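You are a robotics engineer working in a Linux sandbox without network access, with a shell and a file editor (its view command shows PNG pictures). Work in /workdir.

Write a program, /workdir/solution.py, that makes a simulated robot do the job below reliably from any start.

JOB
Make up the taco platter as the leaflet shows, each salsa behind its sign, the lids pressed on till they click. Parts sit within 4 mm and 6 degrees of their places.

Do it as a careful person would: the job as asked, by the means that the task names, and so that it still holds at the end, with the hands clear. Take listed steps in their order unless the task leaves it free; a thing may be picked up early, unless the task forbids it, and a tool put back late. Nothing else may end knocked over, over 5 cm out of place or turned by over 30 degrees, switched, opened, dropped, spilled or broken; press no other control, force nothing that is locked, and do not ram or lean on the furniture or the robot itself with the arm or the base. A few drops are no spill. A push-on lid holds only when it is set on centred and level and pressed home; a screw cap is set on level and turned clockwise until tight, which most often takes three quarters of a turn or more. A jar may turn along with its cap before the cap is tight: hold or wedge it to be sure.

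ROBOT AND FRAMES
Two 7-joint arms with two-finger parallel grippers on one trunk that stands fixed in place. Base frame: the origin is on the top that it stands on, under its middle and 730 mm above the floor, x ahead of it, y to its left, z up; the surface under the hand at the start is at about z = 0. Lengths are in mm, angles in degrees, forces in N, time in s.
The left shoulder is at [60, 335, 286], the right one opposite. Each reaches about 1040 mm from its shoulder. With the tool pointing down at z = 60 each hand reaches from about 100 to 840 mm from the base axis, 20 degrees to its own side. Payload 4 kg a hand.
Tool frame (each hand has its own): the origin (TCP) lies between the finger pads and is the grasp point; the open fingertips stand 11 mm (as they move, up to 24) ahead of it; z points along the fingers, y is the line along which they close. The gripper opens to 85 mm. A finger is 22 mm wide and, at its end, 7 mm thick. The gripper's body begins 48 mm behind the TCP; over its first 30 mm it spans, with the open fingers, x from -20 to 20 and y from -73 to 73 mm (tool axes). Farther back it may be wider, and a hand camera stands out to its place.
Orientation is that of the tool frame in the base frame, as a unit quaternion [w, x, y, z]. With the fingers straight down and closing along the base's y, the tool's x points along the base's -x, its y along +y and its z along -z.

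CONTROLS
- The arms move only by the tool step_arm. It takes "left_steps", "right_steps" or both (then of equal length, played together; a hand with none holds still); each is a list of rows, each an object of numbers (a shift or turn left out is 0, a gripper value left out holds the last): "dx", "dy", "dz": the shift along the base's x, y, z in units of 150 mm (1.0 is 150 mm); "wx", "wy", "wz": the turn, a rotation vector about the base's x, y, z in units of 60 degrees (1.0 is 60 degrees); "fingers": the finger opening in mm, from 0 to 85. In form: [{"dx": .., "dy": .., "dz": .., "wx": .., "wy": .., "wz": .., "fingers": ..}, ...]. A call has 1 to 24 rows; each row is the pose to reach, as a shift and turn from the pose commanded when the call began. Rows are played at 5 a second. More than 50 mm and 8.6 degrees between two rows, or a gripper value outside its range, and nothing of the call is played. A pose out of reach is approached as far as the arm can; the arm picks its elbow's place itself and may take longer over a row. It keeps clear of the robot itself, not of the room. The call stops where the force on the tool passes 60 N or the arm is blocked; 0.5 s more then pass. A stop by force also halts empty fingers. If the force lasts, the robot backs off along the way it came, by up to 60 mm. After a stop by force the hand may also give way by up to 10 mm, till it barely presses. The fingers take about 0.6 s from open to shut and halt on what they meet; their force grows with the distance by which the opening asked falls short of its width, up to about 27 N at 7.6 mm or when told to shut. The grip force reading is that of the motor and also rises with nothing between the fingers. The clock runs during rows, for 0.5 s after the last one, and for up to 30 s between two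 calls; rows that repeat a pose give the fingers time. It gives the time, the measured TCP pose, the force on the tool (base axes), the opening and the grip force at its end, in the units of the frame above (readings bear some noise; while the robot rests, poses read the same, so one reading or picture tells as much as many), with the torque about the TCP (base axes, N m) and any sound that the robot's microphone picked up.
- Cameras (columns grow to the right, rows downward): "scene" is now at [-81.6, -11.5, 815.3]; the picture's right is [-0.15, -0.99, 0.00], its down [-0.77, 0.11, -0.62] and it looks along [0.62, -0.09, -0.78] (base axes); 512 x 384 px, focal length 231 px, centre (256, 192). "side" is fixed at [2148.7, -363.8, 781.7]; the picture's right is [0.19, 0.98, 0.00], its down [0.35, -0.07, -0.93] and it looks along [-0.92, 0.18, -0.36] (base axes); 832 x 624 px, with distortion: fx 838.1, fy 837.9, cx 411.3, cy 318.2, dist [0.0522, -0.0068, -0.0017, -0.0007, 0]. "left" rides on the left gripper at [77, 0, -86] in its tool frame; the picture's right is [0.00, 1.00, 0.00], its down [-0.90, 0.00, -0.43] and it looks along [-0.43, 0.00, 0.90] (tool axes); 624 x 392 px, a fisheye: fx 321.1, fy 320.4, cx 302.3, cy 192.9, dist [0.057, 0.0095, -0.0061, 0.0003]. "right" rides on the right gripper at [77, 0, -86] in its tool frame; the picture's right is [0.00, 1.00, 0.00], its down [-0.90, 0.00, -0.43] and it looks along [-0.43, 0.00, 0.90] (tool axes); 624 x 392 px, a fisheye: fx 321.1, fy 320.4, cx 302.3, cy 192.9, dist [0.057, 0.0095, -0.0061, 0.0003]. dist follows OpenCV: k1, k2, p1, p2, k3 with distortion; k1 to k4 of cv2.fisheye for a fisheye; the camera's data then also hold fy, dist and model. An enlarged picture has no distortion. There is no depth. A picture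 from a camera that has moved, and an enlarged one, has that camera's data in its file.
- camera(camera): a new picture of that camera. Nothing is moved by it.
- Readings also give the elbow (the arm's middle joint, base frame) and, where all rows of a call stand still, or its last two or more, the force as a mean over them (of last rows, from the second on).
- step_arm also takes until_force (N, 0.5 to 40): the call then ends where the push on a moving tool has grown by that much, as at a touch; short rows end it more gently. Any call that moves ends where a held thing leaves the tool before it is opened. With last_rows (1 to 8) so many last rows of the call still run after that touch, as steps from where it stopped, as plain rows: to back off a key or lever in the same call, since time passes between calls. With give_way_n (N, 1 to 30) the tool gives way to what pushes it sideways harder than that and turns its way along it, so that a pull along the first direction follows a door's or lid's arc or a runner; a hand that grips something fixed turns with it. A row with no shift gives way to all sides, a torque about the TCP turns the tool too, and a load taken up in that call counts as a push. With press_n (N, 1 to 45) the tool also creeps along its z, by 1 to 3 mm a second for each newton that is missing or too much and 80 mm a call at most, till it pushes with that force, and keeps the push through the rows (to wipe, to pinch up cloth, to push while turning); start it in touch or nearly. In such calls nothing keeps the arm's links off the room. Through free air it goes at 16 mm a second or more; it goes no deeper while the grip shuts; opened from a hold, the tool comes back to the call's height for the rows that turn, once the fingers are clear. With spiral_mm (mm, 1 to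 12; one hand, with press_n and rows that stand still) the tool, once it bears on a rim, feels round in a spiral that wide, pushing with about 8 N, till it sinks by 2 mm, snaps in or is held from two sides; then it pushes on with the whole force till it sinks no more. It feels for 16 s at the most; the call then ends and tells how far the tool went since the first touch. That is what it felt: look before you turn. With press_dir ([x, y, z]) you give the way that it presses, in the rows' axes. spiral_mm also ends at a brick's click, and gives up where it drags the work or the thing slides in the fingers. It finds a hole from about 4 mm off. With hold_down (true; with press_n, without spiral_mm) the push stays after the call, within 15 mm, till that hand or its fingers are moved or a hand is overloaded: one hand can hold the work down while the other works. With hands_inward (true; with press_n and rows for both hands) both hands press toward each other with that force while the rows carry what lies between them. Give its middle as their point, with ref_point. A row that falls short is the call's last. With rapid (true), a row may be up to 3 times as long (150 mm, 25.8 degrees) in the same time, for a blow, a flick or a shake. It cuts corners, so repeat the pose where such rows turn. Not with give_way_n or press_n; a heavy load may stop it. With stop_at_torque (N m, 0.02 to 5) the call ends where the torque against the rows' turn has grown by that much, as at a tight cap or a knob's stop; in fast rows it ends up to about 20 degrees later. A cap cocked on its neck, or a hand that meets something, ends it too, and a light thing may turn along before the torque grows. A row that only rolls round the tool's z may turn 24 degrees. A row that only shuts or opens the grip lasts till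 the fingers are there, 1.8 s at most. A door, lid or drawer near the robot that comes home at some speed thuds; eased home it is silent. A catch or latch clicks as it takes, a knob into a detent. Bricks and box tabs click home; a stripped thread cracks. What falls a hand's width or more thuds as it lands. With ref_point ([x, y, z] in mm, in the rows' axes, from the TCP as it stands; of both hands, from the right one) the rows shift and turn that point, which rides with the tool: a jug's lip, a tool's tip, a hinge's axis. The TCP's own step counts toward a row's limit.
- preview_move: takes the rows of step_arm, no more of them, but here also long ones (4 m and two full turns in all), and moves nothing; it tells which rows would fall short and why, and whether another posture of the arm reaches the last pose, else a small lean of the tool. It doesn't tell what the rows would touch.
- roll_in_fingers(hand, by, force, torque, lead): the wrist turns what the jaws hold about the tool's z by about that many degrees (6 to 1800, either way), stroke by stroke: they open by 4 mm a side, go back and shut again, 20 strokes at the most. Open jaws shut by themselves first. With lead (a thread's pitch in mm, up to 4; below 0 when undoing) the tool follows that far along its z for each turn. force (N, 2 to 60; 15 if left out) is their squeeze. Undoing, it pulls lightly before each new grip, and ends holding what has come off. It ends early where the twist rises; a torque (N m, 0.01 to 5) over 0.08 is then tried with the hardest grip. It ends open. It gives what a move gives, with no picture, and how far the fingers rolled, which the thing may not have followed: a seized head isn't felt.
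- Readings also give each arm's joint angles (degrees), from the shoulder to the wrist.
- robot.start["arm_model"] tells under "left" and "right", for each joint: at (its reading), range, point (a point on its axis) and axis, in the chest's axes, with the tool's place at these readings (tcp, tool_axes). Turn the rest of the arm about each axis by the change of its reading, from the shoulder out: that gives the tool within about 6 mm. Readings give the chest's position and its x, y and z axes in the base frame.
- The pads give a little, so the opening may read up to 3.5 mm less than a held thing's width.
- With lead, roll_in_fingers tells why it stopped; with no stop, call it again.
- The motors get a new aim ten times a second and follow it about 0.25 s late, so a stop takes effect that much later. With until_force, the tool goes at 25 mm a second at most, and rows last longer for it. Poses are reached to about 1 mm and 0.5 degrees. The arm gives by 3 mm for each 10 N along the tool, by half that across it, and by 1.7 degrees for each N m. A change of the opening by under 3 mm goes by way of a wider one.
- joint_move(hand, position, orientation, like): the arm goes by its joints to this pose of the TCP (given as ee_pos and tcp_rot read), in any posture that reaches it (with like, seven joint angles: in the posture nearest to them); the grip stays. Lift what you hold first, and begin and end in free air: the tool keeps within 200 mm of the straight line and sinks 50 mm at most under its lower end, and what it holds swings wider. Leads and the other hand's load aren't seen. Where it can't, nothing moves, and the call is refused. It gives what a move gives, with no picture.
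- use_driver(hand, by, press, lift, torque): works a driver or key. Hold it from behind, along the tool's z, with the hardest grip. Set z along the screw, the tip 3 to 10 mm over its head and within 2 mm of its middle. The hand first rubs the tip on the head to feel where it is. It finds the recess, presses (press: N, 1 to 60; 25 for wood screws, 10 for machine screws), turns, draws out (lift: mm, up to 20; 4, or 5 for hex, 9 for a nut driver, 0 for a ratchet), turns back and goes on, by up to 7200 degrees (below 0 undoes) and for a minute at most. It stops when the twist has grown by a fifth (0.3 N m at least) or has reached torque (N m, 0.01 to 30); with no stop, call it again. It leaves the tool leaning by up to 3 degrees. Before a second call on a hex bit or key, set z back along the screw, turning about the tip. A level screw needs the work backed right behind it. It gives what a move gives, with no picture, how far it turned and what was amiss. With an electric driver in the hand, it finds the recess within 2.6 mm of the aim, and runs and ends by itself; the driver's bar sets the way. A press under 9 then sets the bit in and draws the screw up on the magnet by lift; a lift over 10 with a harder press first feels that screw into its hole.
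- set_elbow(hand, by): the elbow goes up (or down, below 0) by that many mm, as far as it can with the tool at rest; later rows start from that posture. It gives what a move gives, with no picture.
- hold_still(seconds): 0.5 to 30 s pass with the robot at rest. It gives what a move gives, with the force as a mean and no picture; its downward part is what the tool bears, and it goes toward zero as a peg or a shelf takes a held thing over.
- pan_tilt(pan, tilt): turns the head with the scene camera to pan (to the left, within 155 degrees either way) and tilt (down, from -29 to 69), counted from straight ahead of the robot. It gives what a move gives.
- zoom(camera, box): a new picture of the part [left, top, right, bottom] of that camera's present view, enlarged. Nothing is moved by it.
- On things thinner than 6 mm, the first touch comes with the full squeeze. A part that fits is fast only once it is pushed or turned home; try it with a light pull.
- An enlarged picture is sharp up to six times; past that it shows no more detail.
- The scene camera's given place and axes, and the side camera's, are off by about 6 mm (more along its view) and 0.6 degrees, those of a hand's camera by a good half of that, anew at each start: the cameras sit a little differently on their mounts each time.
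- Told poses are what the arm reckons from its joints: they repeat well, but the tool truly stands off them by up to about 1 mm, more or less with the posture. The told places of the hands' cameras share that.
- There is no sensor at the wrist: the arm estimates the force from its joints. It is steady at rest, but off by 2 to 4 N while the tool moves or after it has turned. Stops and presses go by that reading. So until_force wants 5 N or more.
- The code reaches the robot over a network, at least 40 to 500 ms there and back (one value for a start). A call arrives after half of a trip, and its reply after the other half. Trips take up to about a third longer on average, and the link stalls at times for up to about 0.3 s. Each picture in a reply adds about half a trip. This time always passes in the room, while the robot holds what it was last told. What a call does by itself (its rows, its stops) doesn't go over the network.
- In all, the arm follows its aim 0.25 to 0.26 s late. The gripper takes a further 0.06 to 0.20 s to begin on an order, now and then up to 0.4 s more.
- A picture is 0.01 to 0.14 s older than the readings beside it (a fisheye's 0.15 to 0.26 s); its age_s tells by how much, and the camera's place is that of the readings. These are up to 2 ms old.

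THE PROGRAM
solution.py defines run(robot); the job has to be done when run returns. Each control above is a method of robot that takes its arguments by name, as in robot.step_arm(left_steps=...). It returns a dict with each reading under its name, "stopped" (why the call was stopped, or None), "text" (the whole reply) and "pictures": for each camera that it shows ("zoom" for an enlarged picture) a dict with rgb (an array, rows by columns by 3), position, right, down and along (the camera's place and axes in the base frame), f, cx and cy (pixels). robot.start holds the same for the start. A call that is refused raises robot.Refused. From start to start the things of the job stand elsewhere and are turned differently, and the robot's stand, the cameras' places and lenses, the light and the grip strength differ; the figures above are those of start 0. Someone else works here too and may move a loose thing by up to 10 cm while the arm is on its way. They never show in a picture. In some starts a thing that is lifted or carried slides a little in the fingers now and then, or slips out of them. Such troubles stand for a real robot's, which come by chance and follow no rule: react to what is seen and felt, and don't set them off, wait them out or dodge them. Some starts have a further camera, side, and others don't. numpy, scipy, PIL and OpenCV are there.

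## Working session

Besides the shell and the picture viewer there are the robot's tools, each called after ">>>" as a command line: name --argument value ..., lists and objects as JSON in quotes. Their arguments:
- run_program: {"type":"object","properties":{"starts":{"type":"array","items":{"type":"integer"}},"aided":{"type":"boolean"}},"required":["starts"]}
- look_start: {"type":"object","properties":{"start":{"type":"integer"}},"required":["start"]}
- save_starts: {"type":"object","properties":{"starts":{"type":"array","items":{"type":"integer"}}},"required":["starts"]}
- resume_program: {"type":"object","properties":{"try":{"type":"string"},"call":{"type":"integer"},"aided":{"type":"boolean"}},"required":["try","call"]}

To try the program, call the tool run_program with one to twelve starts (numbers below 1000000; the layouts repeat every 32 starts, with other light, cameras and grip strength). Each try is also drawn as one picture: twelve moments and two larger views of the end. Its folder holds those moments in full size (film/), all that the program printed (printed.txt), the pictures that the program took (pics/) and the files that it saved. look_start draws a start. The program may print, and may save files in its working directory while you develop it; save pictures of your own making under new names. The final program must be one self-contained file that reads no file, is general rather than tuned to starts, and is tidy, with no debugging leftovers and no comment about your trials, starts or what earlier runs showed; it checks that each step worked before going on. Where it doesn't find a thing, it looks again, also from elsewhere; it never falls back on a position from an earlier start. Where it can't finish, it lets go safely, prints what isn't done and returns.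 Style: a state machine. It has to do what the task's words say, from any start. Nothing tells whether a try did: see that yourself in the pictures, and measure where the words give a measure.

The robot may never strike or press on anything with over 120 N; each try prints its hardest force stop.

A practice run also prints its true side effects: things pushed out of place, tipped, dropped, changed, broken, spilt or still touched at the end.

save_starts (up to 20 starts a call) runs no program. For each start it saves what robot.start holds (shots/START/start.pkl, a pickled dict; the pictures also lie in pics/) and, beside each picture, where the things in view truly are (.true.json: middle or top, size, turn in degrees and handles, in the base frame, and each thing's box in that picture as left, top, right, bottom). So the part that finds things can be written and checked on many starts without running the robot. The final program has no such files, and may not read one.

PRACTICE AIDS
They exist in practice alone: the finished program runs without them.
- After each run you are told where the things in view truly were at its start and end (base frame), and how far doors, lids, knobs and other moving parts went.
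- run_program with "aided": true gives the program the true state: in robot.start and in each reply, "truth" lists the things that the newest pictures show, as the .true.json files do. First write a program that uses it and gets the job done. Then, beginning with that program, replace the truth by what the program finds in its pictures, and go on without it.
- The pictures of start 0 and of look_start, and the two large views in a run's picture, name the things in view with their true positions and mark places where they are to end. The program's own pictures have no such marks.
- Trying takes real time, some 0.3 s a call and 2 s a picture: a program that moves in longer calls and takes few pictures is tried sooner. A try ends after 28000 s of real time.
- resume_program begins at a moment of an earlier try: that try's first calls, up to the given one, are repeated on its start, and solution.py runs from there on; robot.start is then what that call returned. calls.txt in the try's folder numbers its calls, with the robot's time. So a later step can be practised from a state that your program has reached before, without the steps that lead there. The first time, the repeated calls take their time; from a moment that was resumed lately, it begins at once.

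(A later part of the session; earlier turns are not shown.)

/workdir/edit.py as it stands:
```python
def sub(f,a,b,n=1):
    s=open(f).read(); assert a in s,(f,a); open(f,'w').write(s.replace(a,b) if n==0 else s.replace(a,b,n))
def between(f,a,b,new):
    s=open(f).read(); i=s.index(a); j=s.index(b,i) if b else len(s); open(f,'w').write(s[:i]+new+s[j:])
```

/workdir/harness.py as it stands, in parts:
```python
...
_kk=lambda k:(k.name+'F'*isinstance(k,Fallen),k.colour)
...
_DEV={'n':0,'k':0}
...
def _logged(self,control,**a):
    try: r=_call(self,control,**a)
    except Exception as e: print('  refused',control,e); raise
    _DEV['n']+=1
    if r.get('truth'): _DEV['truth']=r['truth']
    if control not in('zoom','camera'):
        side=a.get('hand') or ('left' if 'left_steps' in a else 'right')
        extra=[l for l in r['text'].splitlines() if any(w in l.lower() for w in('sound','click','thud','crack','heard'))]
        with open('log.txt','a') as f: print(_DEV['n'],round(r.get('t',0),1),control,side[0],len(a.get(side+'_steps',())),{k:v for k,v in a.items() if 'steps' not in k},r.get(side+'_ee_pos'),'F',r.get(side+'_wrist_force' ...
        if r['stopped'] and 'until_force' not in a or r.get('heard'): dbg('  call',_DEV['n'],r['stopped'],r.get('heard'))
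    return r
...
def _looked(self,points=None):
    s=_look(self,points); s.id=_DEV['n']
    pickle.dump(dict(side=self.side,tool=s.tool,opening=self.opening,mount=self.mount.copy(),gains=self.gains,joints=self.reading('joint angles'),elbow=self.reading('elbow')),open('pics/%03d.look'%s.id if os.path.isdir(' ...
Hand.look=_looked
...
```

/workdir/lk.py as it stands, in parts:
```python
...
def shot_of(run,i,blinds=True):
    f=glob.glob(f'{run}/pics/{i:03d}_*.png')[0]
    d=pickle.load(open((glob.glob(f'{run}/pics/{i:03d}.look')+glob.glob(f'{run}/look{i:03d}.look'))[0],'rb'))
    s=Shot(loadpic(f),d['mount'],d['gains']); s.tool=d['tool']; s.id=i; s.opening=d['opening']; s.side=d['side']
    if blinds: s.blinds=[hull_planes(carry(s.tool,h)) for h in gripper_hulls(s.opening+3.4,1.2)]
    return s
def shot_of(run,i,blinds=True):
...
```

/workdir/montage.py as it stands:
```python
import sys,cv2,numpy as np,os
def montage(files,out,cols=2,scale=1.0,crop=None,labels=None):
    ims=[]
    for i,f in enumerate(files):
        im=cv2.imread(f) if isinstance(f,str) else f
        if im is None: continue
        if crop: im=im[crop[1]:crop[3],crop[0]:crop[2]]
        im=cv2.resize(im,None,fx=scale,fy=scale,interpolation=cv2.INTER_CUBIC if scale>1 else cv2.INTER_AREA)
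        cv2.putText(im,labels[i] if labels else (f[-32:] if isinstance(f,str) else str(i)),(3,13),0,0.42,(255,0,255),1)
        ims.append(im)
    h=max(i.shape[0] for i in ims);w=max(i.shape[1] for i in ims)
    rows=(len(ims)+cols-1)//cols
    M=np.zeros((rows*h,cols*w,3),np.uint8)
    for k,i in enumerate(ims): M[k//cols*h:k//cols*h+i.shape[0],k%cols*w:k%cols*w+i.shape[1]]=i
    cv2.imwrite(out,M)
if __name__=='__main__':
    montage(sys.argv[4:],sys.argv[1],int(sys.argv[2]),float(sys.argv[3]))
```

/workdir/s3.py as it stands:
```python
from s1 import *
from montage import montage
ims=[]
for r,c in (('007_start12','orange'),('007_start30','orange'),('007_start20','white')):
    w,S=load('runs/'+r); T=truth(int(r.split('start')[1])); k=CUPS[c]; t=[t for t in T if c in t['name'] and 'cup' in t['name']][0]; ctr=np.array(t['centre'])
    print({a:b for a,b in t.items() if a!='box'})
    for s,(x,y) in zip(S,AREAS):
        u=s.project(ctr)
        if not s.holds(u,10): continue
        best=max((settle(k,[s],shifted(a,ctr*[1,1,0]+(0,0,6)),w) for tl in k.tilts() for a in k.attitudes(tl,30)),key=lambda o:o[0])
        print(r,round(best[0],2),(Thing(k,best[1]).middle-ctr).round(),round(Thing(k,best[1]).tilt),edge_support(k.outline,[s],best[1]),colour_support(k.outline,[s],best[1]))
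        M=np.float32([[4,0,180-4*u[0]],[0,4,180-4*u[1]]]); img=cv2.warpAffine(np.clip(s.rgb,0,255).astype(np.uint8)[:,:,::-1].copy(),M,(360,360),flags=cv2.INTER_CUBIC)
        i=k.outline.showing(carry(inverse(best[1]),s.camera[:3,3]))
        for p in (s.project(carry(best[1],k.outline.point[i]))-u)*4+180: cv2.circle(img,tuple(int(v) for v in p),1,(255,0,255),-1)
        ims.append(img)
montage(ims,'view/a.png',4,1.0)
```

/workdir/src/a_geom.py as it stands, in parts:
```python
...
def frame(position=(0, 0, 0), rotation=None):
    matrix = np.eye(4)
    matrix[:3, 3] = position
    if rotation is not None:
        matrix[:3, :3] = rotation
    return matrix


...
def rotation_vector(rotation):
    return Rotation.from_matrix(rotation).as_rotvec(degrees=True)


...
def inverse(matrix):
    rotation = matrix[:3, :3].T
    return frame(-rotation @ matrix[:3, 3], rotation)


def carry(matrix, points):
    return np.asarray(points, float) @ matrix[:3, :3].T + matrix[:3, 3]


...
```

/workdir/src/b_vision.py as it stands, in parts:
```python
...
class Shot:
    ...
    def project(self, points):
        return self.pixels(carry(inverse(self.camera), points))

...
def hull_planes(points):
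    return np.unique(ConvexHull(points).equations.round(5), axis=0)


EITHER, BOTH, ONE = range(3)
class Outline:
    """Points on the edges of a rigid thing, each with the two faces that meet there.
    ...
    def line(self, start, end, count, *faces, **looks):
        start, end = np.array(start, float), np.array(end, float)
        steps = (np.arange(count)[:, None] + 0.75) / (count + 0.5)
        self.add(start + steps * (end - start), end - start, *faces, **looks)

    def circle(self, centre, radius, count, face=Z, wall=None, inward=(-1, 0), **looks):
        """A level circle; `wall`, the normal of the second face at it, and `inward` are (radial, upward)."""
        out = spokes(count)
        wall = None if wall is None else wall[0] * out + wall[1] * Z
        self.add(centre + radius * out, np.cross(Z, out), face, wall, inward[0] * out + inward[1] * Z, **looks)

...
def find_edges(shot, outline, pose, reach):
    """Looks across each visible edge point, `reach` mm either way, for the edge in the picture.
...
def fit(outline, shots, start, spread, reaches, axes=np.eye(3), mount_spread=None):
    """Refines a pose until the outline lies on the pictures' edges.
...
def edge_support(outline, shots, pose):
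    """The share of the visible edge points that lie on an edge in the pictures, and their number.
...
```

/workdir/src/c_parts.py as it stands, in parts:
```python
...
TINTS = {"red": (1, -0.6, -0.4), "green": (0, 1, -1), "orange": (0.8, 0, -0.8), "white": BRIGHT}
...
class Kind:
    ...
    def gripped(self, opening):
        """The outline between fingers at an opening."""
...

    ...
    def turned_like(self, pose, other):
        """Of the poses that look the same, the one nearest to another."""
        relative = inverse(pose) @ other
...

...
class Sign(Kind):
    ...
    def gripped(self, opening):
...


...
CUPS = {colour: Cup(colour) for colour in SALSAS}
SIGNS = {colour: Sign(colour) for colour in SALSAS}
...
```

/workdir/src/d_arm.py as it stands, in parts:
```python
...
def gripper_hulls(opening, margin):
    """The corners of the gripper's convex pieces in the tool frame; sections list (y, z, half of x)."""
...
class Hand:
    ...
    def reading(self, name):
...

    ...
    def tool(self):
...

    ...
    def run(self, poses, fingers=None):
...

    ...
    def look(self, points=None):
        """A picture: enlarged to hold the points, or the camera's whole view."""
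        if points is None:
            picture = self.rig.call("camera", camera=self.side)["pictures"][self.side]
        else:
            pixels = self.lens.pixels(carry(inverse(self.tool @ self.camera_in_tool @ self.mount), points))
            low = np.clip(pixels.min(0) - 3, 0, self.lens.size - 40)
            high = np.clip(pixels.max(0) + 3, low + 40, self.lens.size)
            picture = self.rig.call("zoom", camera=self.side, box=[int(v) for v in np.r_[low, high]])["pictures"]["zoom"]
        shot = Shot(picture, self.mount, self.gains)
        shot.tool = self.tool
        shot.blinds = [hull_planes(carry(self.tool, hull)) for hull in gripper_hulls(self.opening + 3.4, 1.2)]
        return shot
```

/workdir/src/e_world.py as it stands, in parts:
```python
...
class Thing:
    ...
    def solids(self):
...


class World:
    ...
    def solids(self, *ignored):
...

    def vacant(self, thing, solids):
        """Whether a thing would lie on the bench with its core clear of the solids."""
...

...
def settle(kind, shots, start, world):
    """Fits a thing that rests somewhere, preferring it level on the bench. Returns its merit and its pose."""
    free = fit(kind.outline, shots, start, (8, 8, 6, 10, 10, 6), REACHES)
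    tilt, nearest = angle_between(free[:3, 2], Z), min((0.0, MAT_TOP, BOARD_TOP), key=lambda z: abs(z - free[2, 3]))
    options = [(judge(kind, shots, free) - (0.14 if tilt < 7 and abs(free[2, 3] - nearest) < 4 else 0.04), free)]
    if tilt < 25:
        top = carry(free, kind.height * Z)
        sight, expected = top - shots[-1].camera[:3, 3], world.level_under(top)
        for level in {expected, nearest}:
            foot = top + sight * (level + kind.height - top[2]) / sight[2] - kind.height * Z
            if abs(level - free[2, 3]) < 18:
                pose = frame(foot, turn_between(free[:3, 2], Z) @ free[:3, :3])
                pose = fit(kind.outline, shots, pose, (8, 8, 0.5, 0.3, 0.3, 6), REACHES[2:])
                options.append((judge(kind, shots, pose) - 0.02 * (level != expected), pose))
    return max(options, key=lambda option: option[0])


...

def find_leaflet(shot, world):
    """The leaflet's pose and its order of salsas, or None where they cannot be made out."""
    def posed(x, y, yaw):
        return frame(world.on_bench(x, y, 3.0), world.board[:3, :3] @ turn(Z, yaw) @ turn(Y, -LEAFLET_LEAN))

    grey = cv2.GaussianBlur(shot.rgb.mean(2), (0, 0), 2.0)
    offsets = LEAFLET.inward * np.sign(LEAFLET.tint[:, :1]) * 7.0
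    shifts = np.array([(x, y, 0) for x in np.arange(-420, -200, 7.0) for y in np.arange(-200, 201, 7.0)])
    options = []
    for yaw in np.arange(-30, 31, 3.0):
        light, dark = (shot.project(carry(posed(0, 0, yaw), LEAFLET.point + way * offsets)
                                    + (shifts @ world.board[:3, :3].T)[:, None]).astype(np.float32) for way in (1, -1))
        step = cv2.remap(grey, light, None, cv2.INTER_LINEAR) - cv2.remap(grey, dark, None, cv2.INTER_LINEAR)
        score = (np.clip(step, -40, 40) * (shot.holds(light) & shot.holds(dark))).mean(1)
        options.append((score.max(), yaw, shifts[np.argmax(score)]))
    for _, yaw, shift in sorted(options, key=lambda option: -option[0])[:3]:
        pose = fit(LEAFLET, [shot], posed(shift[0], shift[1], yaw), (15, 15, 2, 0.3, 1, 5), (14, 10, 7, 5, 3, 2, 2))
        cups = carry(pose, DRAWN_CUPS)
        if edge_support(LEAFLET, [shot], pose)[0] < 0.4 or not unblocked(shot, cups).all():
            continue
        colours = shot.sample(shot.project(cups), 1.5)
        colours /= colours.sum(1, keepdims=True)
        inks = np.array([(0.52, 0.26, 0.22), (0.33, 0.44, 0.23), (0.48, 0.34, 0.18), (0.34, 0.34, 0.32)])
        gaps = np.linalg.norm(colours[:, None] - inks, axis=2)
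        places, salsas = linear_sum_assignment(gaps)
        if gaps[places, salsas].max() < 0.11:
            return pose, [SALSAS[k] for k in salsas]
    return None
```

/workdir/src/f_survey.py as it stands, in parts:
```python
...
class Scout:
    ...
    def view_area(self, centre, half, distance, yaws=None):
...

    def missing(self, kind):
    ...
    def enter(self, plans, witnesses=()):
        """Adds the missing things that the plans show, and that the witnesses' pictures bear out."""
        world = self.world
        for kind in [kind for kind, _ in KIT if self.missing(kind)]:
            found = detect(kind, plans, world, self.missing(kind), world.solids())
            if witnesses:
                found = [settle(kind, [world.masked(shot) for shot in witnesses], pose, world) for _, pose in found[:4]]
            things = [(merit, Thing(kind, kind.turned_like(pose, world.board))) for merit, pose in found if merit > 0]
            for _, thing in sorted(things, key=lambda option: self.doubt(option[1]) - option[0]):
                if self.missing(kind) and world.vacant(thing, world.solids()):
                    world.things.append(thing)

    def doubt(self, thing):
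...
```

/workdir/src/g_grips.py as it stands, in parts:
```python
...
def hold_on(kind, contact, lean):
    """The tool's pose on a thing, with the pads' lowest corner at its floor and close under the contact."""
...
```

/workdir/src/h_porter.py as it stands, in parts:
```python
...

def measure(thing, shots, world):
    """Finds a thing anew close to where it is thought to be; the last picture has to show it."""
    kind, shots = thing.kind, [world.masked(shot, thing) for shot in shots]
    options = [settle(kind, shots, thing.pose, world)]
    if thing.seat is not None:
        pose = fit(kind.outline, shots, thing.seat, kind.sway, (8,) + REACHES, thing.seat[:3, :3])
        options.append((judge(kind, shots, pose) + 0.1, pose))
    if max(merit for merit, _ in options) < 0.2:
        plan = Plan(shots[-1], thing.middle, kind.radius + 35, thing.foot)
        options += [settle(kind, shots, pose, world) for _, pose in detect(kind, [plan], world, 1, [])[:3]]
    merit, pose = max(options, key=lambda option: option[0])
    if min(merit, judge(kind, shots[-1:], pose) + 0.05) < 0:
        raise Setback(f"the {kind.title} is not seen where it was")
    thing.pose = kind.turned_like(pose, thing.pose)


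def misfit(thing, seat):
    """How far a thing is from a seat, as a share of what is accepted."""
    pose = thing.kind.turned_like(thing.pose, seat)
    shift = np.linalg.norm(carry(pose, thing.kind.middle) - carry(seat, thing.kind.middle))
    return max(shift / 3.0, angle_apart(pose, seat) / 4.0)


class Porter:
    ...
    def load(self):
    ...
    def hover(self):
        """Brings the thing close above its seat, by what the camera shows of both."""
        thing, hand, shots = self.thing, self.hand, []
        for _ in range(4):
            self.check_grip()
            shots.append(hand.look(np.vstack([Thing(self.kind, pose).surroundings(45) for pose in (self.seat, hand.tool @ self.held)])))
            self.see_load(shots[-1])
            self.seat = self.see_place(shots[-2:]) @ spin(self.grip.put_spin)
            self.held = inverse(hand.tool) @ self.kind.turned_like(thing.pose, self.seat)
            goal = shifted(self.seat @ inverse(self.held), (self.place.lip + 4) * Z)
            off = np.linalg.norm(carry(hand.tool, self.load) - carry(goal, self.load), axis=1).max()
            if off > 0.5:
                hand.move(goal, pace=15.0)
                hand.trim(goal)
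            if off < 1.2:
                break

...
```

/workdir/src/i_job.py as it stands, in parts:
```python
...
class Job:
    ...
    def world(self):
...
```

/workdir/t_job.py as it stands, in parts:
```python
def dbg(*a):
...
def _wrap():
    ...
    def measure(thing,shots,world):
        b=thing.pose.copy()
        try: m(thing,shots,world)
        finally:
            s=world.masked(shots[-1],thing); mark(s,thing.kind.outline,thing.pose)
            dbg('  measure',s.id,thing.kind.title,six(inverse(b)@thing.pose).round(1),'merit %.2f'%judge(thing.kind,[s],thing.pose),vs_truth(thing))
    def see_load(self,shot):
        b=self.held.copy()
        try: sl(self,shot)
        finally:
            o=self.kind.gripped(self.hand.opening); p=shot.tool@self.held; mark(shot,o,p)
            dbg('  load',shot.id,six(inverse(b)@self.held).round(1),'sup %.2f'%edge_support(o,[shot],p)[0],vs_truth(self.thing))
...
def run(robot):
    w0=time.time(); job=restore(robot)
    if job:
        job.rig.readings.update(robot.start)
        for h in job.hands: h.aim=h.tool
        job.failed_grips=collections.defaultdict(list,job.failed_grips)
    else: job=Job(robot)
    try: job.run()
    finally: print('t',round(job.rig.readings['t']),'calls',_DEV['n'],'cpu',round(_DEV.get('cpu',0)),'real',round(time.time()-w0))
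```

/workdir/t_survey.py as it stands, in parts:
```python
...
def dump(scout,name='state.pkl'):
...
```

```bash
cd /workdir; cat runs/018_start3[37]/dbg.txt | grep "  measure" | sed -E 's/.*measure [0-9]+ ([a-z ]+) \[.*merit ([-0-9.]+).*/\1:\2/' | python -c "
import sys,collections
d=collections.defaultdict(list)
for l in sys.stdin: a,b=l.split(':'); d[a].append(float(b))
for k,v in d.items(): print(k,sorted(v)[:8],max(v))"; python s1.py
```

```text
rack [0.3, 0.34, 0.36, 0.38, 0.38, 0.4] 0.4
rail [0.26, 0.28, 0.29, 0.31, 0.31, 0.34] 0.34
taco [0.2, 0.37, 0.38, 0.41, 0.46, 0.51, 0.51, 0.51] 0.57
lime [0.5, 0.51, 0.52, 0.52, 0.52, 0.53, 0.53, 0.54] 0.54
red cup [0.45, 0.49, 0.51, 0.52, 0.54, 0.57] 0.57
green cup [0.36, 0.38, 0.38, 0.45, 0.47, 0.5] 0.5
orange cup [0.41, 0.46, 0.48, 0.48, 0.49, 0.49, 0.49, 0.5] 0.59
white cup [0.51, 0.53, 0.53, 0.58, 0.59, 0.6] 0.6
lid [0.29, 0.31, 0.33, 0.34, 0.35, 0.35, 0.36, 0.37] 0.44
red sign [0.48, 0.48, 0.5, 0.5, 0.5, 0.52, 0.53, 0.54] 0.54
green sign [0.29, 0.3, 0.3, 0.3, 0.31, 0.31, 0.4, 0.48] 0.54
orange sign [0.51, 0.53, 0.54, 0.54] 0.54
white sign [0.51, 0.52, 0.52, 0.54] 0.54
007_start12
   rack 0.19 | rail 0.26 | taco 0.54[2. 3. 7.] 0.22 0.09 | lime 0.50 0.43[0. 1. 4.] | lid 0.44 0.44 0.44 0.44 | rcup 0.55 | gcup 0.35 | ocup 0.22[ 3. -3.  7.] | wcup 0.59 (0.07@753,505 0.05@752,-152) | rsign 0.40 | gsign 0.51 | osign 0.52 | wsign 0.54 time 21
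007_start20
   rack 0.47 (0.21@441,-185) | rail 0.23 | taco 0.29 0.16 0.15 | lime 0.50 0.45 | lid 0.45 0.45 0.45 0.45 | rcup 0.17[-1.  1. -4.] | gcup 0.56 | ocup 0.44 | wcup WRONG0.09[ -16. -109.    4.] (0.08@425,-314 0.08@424,-251) | rsign 0.51 | gsign 0.52 | osign 0.53 | wsign 0.54 time 20
007_start3
   rack 0.26 | rail 0.28 | taco 0.38 0.32 0.29 | lime 0.54 0.52 | lid 0.45 0.45 0.44 0.44 | rcup 0.44 | gcup 0.50[ 3.  4. -5.] | ocup 0.41 | wcup 0.57 (0.04@846,-233) | rsign 0.52 | gsign 0.52 | osign 0.53 | wsign 0.54 (0.20@725,-510) time 19
007_start30
   rack 0.48 (0.10@479,-381) | rail 0.28 | taco 0.46 0.38 0.25 | lime 0.52 0.52 | lid 0.45 0.45 0.45 0.45 | rcup 0.26 | gcup 0.51[-2.  5. -5.] (0.07@699,-346) | ocup 0.32[ 3. -3.  6.] | wcup 0.60 (0.20@496,-558 0.12@495,-512) | rsign 0.52 | gsign 0.50 | osign 0.48 | wsign 0.40 (0.32@494,-339 0.12@402,-75) time 21
```

```bash
cd /workdir; sed -i "s/(('007_start12','orange'),('007_start30','orange'),('007_start20','white'))/(('007_start20','red'),('007_start30','red'),('007_start30','green'),('007_start3','green'))/" s3.py; python s3.py
```

```text
{'name': 'red salsa cup', 'centre': [560.0, 577.0, 21.0], 'size': [54.0, 54.0, 42.0], 'yaw': -10.0, 'tilt': 0, 'foot_top_z': [0.0, 42.0]}
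007_start20 -0.18 [ 3.  1. 11.] 80 (0.27718720544399855, 50) 0.6896551724137931
007_start20 0.28 [-1.  2. -4.] 1 (0.7171800926328699, 64) 1.0
{'name': 'red salsa cup', 'centre': [755.0, 370.0, 21.0], 'size': [54.0, 54.0, 42.0], 'yaw': 22.0, 'tilt': 0, 'foot_top_z': [0.0, 42.0]}
007_start30 0.26 [-1.  1. -0.] 0 (0.6553522086509711, 64) 0.9302325581395349
{'name': 'green salsa cup', 'centre': [642.0, 122.0, 33.0], 'size': [54.0, 54.0, 42.0], 'yaw': -167.0, 'tilt': 0, 'foot_top_z': [12.0, 54.0]}
007_start30 0.49 [-2.  4. -5.] 1 (0.9344447589855628, 36) 1.0
007_start30 0.48 [-0. -0. -0.] 0 (0.8791196558434972, 64) 1.0
{'name': 'green salsa cup', 'centre': [827.0, 149.0, 33.0], 'size': [54.0, 54.0, 42.0], 'yaw': -60.0, 'tilt': 0, 'foot_top_z': [12.0, 54.0]}
007_start3 0.49 [ 1.  1. -0.] 0 (0.8877790677394286, 64) 1.0
007_start3 0.38 [ 0. -2. -5.] 1 (0.8240196978372946, 64) 1.0
```

View /workdir/view/a.png

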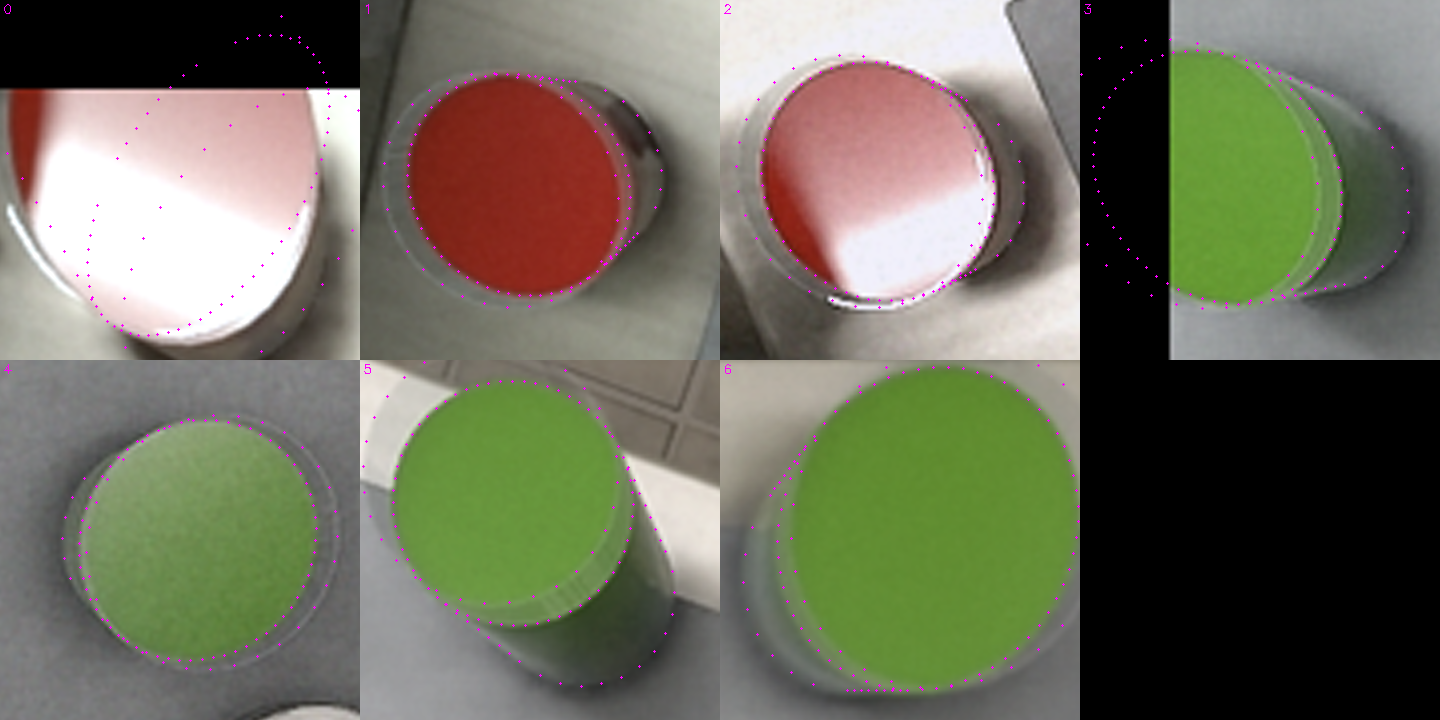

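```bash
cd /workdir; python - <<'E'
from edit import *
f='src/e_world.py'
sub(f,"abs(free[2, 3] - nearest) < 4 else","abs(free[2, 3] - nearest) < 7 else")
s=open('src/h_porter.py').read()
i=s.index('def measure('); j=s.index('def misfit(')
m=s[i:j]; open('src/h_porter.py','w').write(s[:i]+s[j:])
m=m.replace('''the last picture has to show it."""''','''the last picture has to show it. Returns the merit."""''').replace("    thing.pose = kind.turned_like(pose, thing.pose)\n","    thing.pose = kind.turned_like(pose, thing.pose)\n    return merit\n")
sub(f,"def find_leaflet(",m+"def find_leaflet(")
f='src/f_survey.py'
sub(f,"""            for _, thing in sorted(things, key=lambda option: self.doubt(option[1]) - option[0]):
                if self.missing(kind) and world.vacant(thing, world.solids()):
                    world.things.append(thing)
""",'''            looks = self.missing(kind) + 2
            for merit, thing in sorted(things, key=lambda option: self.doubt(option[1]) - option[0]):
                if self.missing(kind) and world.vacant(thing, world.solids()):
                    sure = merit - self.doubt(thing) > 0.2
                    looks -= not sure
                    if sure or looks >= 0 and self.confirm(thing):
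                        world.things.append(thing)

    def confirm(self, thing):
        """Whether a closer look bears out a thing that was seen only faintly."""
        try:
            shot = self.view_area(thing.middle, np.full(2, thing.kind.radius + 25), 215 + 0.6 * thing.kind.radius)
            if measure(thing, [shot], self.world) > 0.12:
                return True
        except Setback as setback:
            print(f"Second look: {setback}.")
        self.world.doubts.append(thing.middle)
        return False
''')
# harness: more logging
sub('harness.py',"'elb',np.round(r.get(side+'_elbow',0)),","'elb',np.round(r.get(side+'_elbow',0)),'j',np.round(r.get(side+'_joint angles',0)),")
sub('harness.py',"{k:v for k,v in a.items() if 'steps' not in k}","{k:v for k,v in a.items() if 'steps' not in k and k not in('position','orientation','like','hand')}")
sub('harness.py',"print('  refused',control,e); raise","dbg('  refused',control,e); raise")
sub('harness.py',"if r['stopped'] and 'until_force' not in a or r.get('heard'):","if control=='joint_move': dbg('  unwound',_DEV['n'],np.round(r.get(side+'_joint angles',0)))\n        if r['stopped'] and 'until_force' not in a or r.get('heard'):")
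sub('harness.py',"elbow=self.reading('elbow')),","elbow=self.reading('elbow'),truth=_DEV.get('truth')),")
sub('t_job.py',"        try: m(thing,shots,world)\n","        pickle.dump((_kk(thing.kind),b,thing.seat,[s.id for s in shots],world.board,[(_kk(t.kind),t.pose) for t in world.things if t is not thing]),open('in%04d_m%d.pkl'%(shots[-1].id,world.things.index(thing) if thing in world.things else 99),'wb'))\n        try: return m(thing,shots,world)\n")
sub('t_job.py',"        try: sl(self,shot)\n","        pickle.dump((_kk(self.kind),b),open('in%04d_l.pkl'%shot.id,'wb'))\n        try: sl(self,shot)\n")
sub('t_job.py',"'real',round(time.time()-w0))","'real',round(time.time()-w0),'MB',__import__('resource').getrusage(0).ru_maxrss//1024)")
E
cat > l1.py <<'E'
# replay in-hand cup fits of run 018 with the new outline
from lk import *
R='runs/018_start37'
for i in (340,363,383):
    try: s=shot_of(R,i)
    except Exception as e: print(i,e); continue
    k=CUPS['orange']; held=inverse(hold_on(k,k.grip_at[0],0.0)); o=k.gripped(s.opening)
    for spread,reaches in (((0.6, 0.5, 0.5, 0.4, 0.5, 0.5), (1.5, 1, 1)),((2, 0.5, 3, 1.0, 5, 1.0), (4, 3, 2, 1.5, 1, 1)),((8, 0.5, 8, 1.0, 14, 1.0), (12, 10, 8, 6, 4, 3, 2, 1.5, 1, 1))):
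        p=fit(o,[s],s.tool@held,spread,reaches,s.tool[:3,:3]); d=inverse(s.tool@held)@p
        print(i,np.r_[d[:3,3],rotation_vector(d[:3,:3])].round(1),np.round(edge_support(o,[s],p),2))
for i,c,lean in ((561,'green',11),(565,'green',11),(649,'orange',11),(651,'orange',11),(671,'white',5),(673,'white',5),(543,'red',26)):
    s=shot_of(R,i); k=SIGNS[c]; held=inverse(hold_on(k,k.grip_at[0],lean*42/8/5 if lean!=26 and 0 else lean)); o=k.gripped(s.opening)
    for spread,reaches in (((0.6, 0.5, 0.5, 0.4, 0.5, 0.5), (1.5, 1, 1)),((2, 0.5, 3, 1.0, 5, 1.0), (4, 3, 2, 1.5, 1, 1)),((8, 0.5, 8, 1.0, 14, 1.0), (12, 10, 8, 6, 4, 3, 2, 1.5, 1, 1))):
        p=fit(o,[s],s.tool@held,spread,reaches,s.tool[:3,:3]); d=inverse(s.tool@held)@p
        print(i,c,np.r_[d[:3,3],rotation_vector(d[:3,:3])].round(1),np.round(edge_support(o,[s],p),2))
E
python l1.py
```

```text
340 [-0.2  0.5  0.3 -0.1  0.  -0. ] [ 0.74 64.  ]
340 [ 0.3  0.5  0.9 -0.4 -0.1 -0. ] [ 0.79 64.  ]
340 [ 0.5  0.6  1.1 -0.4 -0.3 -0. ] [ 0.8 64. ]
363 [-0.2  0.6  0.3 -0.2  0.  -0. ] [ 0.74 64.  ]
363 [ 0.2  0.6  0.8 -0.5 -0.1 -0. ] [ 0.79 64.  ]
363 [ 0.4  0.6  1.  -0.5 -0.3 -0. ] [ 0.81 64.  ]
383 383 is not in list
561 green [-0.2  0.6  0.2 -0.2 -0.3  0.1] [ 0.49 88.  ]
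561 green [-1.1  0.4 -2.1 -0.6 -1.3  0.3] [ 0.64 80.  ]
561 green [-2.3  0.1 -5.2  0.  -2.2  0.1] [ 0.54 88.  ]
565 green [-0.   0.5 -0.  -0.1 -0.5  0. ] [ 0.76 88.  ]
565 green [-0.1  0.4 -0.5 -0.5 -1.   0.2] [ 0.75 88.  ]
565 green [-0.1  0.4 -0.5 -0.5 -1.1  0.2] [ 0.75 88.  ]
649 orange [ 0.1  0.5  0.  -0.2 -0.  -0.1] [ 0.57 88.  ]
649 orange [-0.7  0.5 -2.3 -0.8 -0.7  0.1] [ 0.77 77.  ]
649 orange [-2.1  0.1 -5.9 -0.1 -1.8 -0.2] [ 0.63 88.  ]
651 orange [-0.1  0.3  0.  -0.1 -0.1 -0.1] [ 0.61 88.  ]
651 orange [-0.6  0.4 -1.5 -0.6 -0.7 -0. ] [ 0.87 84.  ]
651 orange [-0.7  0.4 -1.7 -0.5 -0.7 -0. ] [ 0.86 88.  ]
671 white [ 0.1  0.1 -0.  -0.  -0.  -0. ] [ 0.29 88.  ]
671 white [-0.1  0.4 -2.9 -0.6 -2.5  0.2] [ 0.68 82.  ]
671 white [-0.4  0.4 -3.7 -0.6 -2.8  0.2] [ 0.7 82. ]
673 white [ 1.  -0.  -0.3  0.  -0.  -0. ] [ 0.34 88.  ]
673 white [ 0.7 -0.1 -1.5  0.3  1.9 -0.1] [ 0.63 88.  ]
673 white [-1.6  0.4 -6.3 -0.5  0.4  0.3] [ 0.89 88.  ]
543 red [-0.3  0.2  0.  -0.1 -0.  -0.1] [ 0.62 76.  ]
543 red [-0.6  0.3 -1.7 -0.7 -0.2 -0.1] [ 0.93 72.  ]
543 red [-0.9  0.2 -3.5 -0.5 -0.4 -0.2] [ 0.84 76.  ]
```

```bash
cd /workdir; cat > l2.py <<'E'
from lk import *
from montage import montage
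R='runs/018_start37'; ims=[]
for i,c,lean in ((543,'red',26.25),(565,'green',10.5),(651,'orange',10.5)):
    s=shot_of(R,i); k=SIGNS[c]; held=inverse(hold_on(k,k.grip_at[0],lean)); o=k.gripped(s.opening)
    p=fit(o,[s],s.tool@held,(2, 0.5, 3, 1.0, 5, 1.0), (4, 3, 2, 1.5, 1, 1),s.tool[:3,:3])
    u=s.project(carry(p,(0,0,25))); Z_=2.6
    M=np.float32([[Z_,0,350-Z_*u[0]],[0,Z_,200-Z_*u[1]]]); img=cv2.warpAffine((255*(np.clip(s.rgb,0,255)/255)**0.7).astype(np.uint8)[:,:,::-1].copy(),M,(700,400),flags=cv2.INTER_CUBIC); raw=img.copy()
    idx,found,n,con=find_edges(s,o,p,1.5)
    for q in (s.project(carry(p,o.point[idx]))-u)*Z_+(350,200): cv2.circle(img,tuple(int(v) for v in q),1,(255,0,255),-1)
    for q in (found-u)*Z_+(350,200): cv2.circle(img,tuple(int(v) for v in q),1,(255,255,0),-1)
    ims+=[raw,img]
montage(ims,'view/a.png',2,1.0)
E
python l2.py
```

```text
(no output)
```

View /workdir/view/a.png

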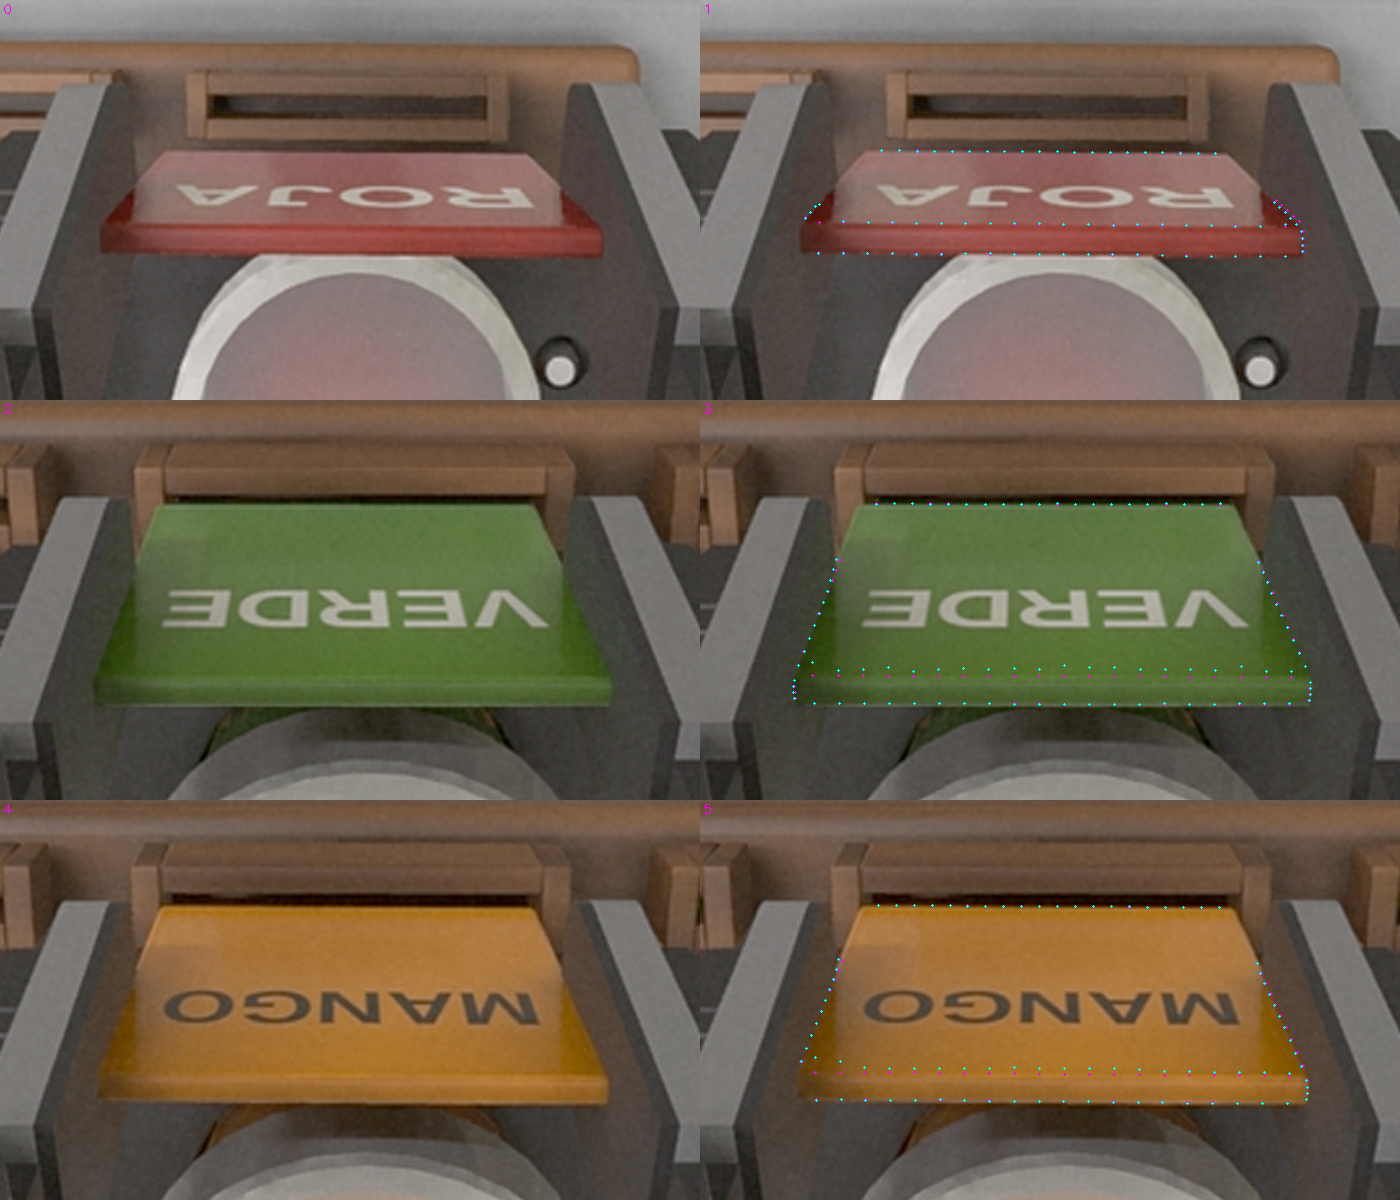

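```bash
cd /workdir; python - <<'E'
from edit import *
f='src/c_parts.py'
between(f,"    def gripped(self, opening):\n        shape = copy.copy(self.outline)","class Fallen",'''    def gripped(self, opening):
        """The silhouette with the foot, without the sides where the pads cover them."""
        shape, tint = Outline(), TINTS[self.colour]
        for side in (-1, 1):
            x, face = side * 1.5, side * X
            shape.line((x, -23, 44), (x, 23, 44), 16, Z, face - 0.03 * Z, inward=-face - 0.5 * Z, tint=tint, rule=ONE)
            shape.line((x, -24, 0), (x, 24, 0), 16, face + 0.05 * Z, inward=Z - 0.5 * face, tint=tint)
            for end in (-1, 1):
                shape.line((x, end * 25, 0), (x, end * 25, 18), 10, face, inward=-end * Y, tint=tint)
        return shape


''')
E
python l1.py | tail -21
```

```text
561 green [-0.3  0.1  0.1  0.  -0.3  0. ] [ 0.39 52.  ]
561 green [-1.   0.5 -1.8 -0.1 -1.2  0.1] [ 0.63 52.  ]
561 green [-2.3  0.1 -5.4  0.1 -2.2  0.1] [ 0.67 52.  ]
565 green [ 0.   0.6  0.1 -0.  -0.4 -0.1] [ 0.84 52.  ]
565 green [ 0.2  0.6  0.2 -0.2 -0.8 -0. ] [ 0.89 52.  ]
565 green [ 0.3  0.7  0.6 -0.2 -0.8 -0. ] [ 0.91 52.  ]
649 orange [ 0.1  0.9 -0.  -0.1 -0.1 -0.2] [ 0.95 52.  ]
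649 orange [-0.   0.9 -0.4 -0.4 -0.2 -0.2] [ 0.97 52.  ]
649 orange [-1.7  0.1 -4.9 -0.1 -1.5 -0.2] [ 0.7 52. ]
651 orange [-0.1  0.6  0.  -0.1 -0.2 -0.1] [ 0.98 52.  ]
651 orange [-0.1  0.6 -0.1 -0.3 -0.3 -0.2] [ 0.98 52.  ]
651 orange [-0.1  0.6 -0.2 -0.3 -0.3 -0.2] [ 0.98 52.  ]
671 white [ 0.9  0.2 -0.3 -0.  -0.   0. ] [ 0.53 52.  ]
671 white [ 1.1  0.2 -0.3 -0.1 -1.4  0. ] [ 0.56 52.  ]
671 white [  1.    0.4  -1.   -0.1 -11.3   0. ] [ 0.62 52.  ]
673 white [ 0.   0.6 -0.  -0.1 -0.  -0.1] [ 0.49 52.  ]
673 white [ 1.   0.2 -0.8  0.   2.1  0.1] [ 0.71 52.  ]
673 white [-0.6  0.7 -4.3 -0.2  0.9  0. ] [ 0.99 52.  ]
543 red [-0.3  0.   0.  -0.  -0.  -0. ] [ 0.96 32.  ]
543 red [-0.3  0.   0.2 -0.   0.  -0.1] [ 0.96 32.  ]
543 red [-0.3  0.   0.1 -0.   0.  -0.1] [ 0.96 32.  ]
```

```bash
cd /workdir; sed -i "s/((543,'red',26.25),(565,'green',10.5),(651,'orange',10.5))/((561,'green',10.5),(671,'white',5.25))/" l2.py; python l2.py
```

```text
(no output)
```

View /workdir/view/a.png

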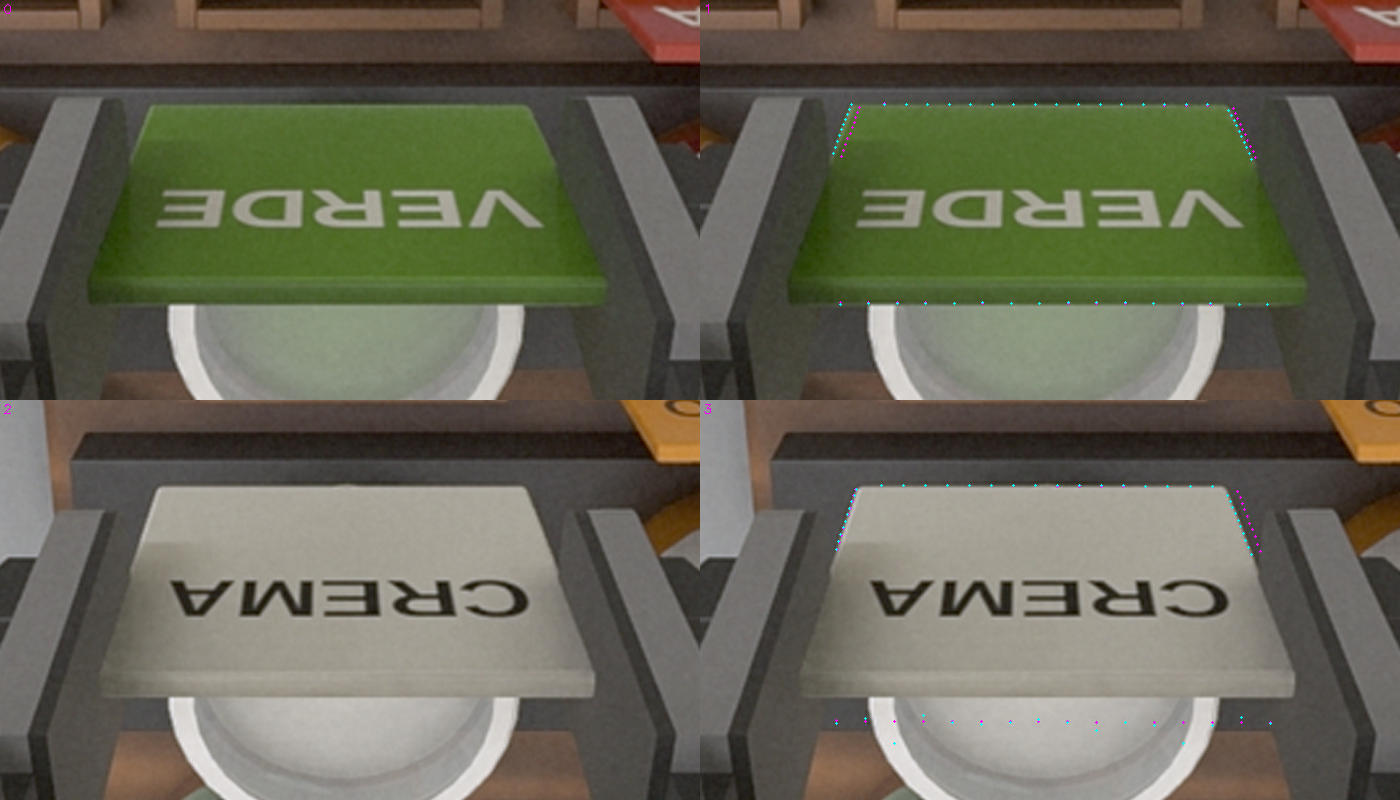

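```bash
cd /workdir; python - <<'E'
from edit import *
sub('src/d_arm.py',"""        shot.tool = self.tool
        shot.blinds = [hull_planes(carry(self.tool, hull))""","""        shot.tool = shot.told @ inverse(self.camera_in_tool)
        shot.blinds = [hull_planes(carry(shot.tool, hull))""")
sub('src/h_porter.py',"self.held = inverse(hand.tool) @ self.kind.turned_like(thing.pose, self.seat)","self.held = inverse(shots[-1].tool) @ self.kind.turned_like(thing.pose, self.seat)")
sub('src/h_porter.py',"off = np.linalg.norm(carry(hand.tool, self.load)","off = np.linalg.norm(carry(shots[-1].tool, self.load)")
f='src/c_parts.py'
between(f,'        """The silhouette with the foot','        return shape\n\n\nclass Fallen','''        """The silhouette with the foot; the pads cover a sliver of the upper sides."""
        shape, tint = Outline(), 0.0 if self.colour == "white" else TINTS[self.colour]
        for side in (-1, 1):
            x, face = side * 1.5, side * X
            shape.line((x, -23, 44), (x, 23, 44), 16, Z, face - 0.03 * Z, inward=-face - 0.5 * Z, tint=tint, rule=ONE)
            shape.line((x, -24, 0), (x, 24, 0), 16, face + 0.05 * Z, inward=Z - 0.5 * face, tint=tint)
            shape.line((-1.5, side * 24.8, 44), (1.5, side * 24.8, 44), 3, inward=-side * Y, tint=TINTS[self.colour])
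            for end in (-1, 1):
                for half, low, high in ((25, 0, 18), (24.8, 26, 44)):
                    shape.line((x, end * half, low), (x, end * half, high), 8, face, inward=-end * Y, tint=TINTS[self.colour])
''')
open('lk.py','a').write('''
_so=shot_of
def shot_of(run,i,blinds=True):
    s=_so(run,i,False); st=pickle.load(open('shots/%d/start.pkl'%(int(run.split('start')[1])%32),'rb'))
    if not hasattr(shot_of,'c'): shot_of.c={}
    if (run,s.side) not in shot_of.c:
        ids=[int(f.split('/')[-1][:-5]) for f in glob.glob(f'{run}/pics/*.look')]; L=[]
        for j in sorted(ids)[::max(1,len(ids)//40)]:
            q=_so(run,j,False)
            if q.side==s.side: L.append(inverse(q.tool)@q.told)
        shot_of.c[run,s.side]=frame(np.median([m[:3,3] for m in L],0),Rotation.from_matrix([m[:3,:3] for m in L]).mean().as_matrix())
    s.tool=s.told@inverse(shot_of.c[run,s.side])
    if blinds: s.blinds=[hull_planes(carry(s.tool,h)) for h in gripper_hulls(s.opening+3.4,1.2)]
    return s
''')
E
cat >> l1.py <<'E'
print()
for i,c,lean in ((561,'green',10.5),(565,'green',10.5),(651,'orange',10.5),(673,'white',5.25),(543,'red',26.25),(586,'green',5.25)):
    s=shot_of(R,i); k=SIGNS[c]; held=inverse(hold_on(k,k.grip_at[0],lean)); o=k.gripped(s.opening)
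    lo=copy.copy(o); keep=(o.point[:,2]<20)|(abs(o.point[:,1])<24)
    for n in Outline.FIELDS: setattr(lo,n,getattr(o,n)[keep])
    p=fit(o,[s],s.tool@held,(8, 0.5, 8, 1.0, 14, 1.0), (12, 10, 8, 6, 4, 3, 2, 1.5, 1, 1),s.tool[:3,:3]); p=fit(lo,[s],p,(8, 2, 8, 1.0, 14, 1.0), (1.5, 1, 1),s.tool[:3,:3])
    idx,found,n,con=find_edges(s,o,p,1.0); gap=np.sum((found-s.project(carry(p,o.point[idx])))*n,1); up=~keep[idx]
    print(i,'inset beyond model',[np.median(gap[up&(o.point[idx,1]*e>0)]).round(2) for e in(-1,1)])
E
python l1.py | tail -28
```

```text
561 green [-0.4  0.5  0.1 -0.  -0.4 -0. ] [ 0.91 70.  ]
561 green [-0.4  0.5 -0.1 -0.1 -0.7  0. ] [ 0.91 70.  ]
561 green [-0.4  0.5 -0.1 -0.1 -0.7  0. ] [ 0.91 70.  ]
565 green [-0.3  0.6  0.1 -0.  -0.5 -0. ] [ 0.9 70. ]
565 green [-0.3  0.5 -0.1 -0.1 -0.8  0. ] [ 0.89 70.  ]
565 green [-0.4  0.5 -0.1 -0.1 -0.8  0. ] [ 0.89 70.  ]
649 orange [-0.2  0.4 -0.2 -0.1 -0.1 -0.1] [ 0.94 70.  ]
649 orange [-0.5  0.4 -0.9 -0.3 -0.4 -0.2] [ 0.97 70.  ]
649 orange [-0.5  0.4 -1.  -0.3 -0.4 -0.2] [ 0.97 70.  ]
651 orange [-0.2  0.5 -0.1 -0.1 -0.2 -0.1] [ 0.95 70.  ]
651 orange [-0.5  0.4 -0.9 -0.3 -0.5 -0.2] [ 0.97 70.  ]
651 orange [-0.5  0.4 -1.  -0.3 -0.5 -0.2] [ 0.97 70.  ]
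671 white [-0.2  0.3  0.  -0.  -0.1 -0. ] [ 0.38 70.  ]
671 white [-1.2  0.5 -5.  -0.2  0.7  0.1] [ 0.95 70.  ]
671 white [-1.5  0.4 -5.6 -0.2  0.5  0.1] [ 0.94 70.  ]
673 white [ 0.8 -0.  -0.3  0.1  0.1  0.1] [ 0.48 70.  ]
673 white [-1.3  0.5 -4.9 -0.2  0.8  0.1] [ 0.96 70.  ]
673 white [-1.6  0.4 -5.5 -0.2  0.6  0.1] [ 0.95 70.  ]
543 red [-0.6  0.2 -0.  -0.1  0.  -0. ] [ 0.64 48.  ]
543 red [-0.9  0.2 -1.5 -0.5 -0.1 -0.2] [ 0.94 48.  ]
543 red [-1.   0.2 -2.  -0.5 -0.1 -0.2] [ 0.94 48.  ]

561 inset beyond model [np.float64(0.03), np.float64(0.34)]
565 inset beyond model [np.float64(-0.06), np.float64(0.4)]
651 inset beyond model [np.float64(0.12), np.float64(0.31)]
673 inset beyond model [np.float64(0.18), np.float64(0.39)]
543 inset beyond model [np.float64(0.17), np.float64(-0.04)]
586 inset beyond model [np.float64(0.26), np.float64(0.22)]
```

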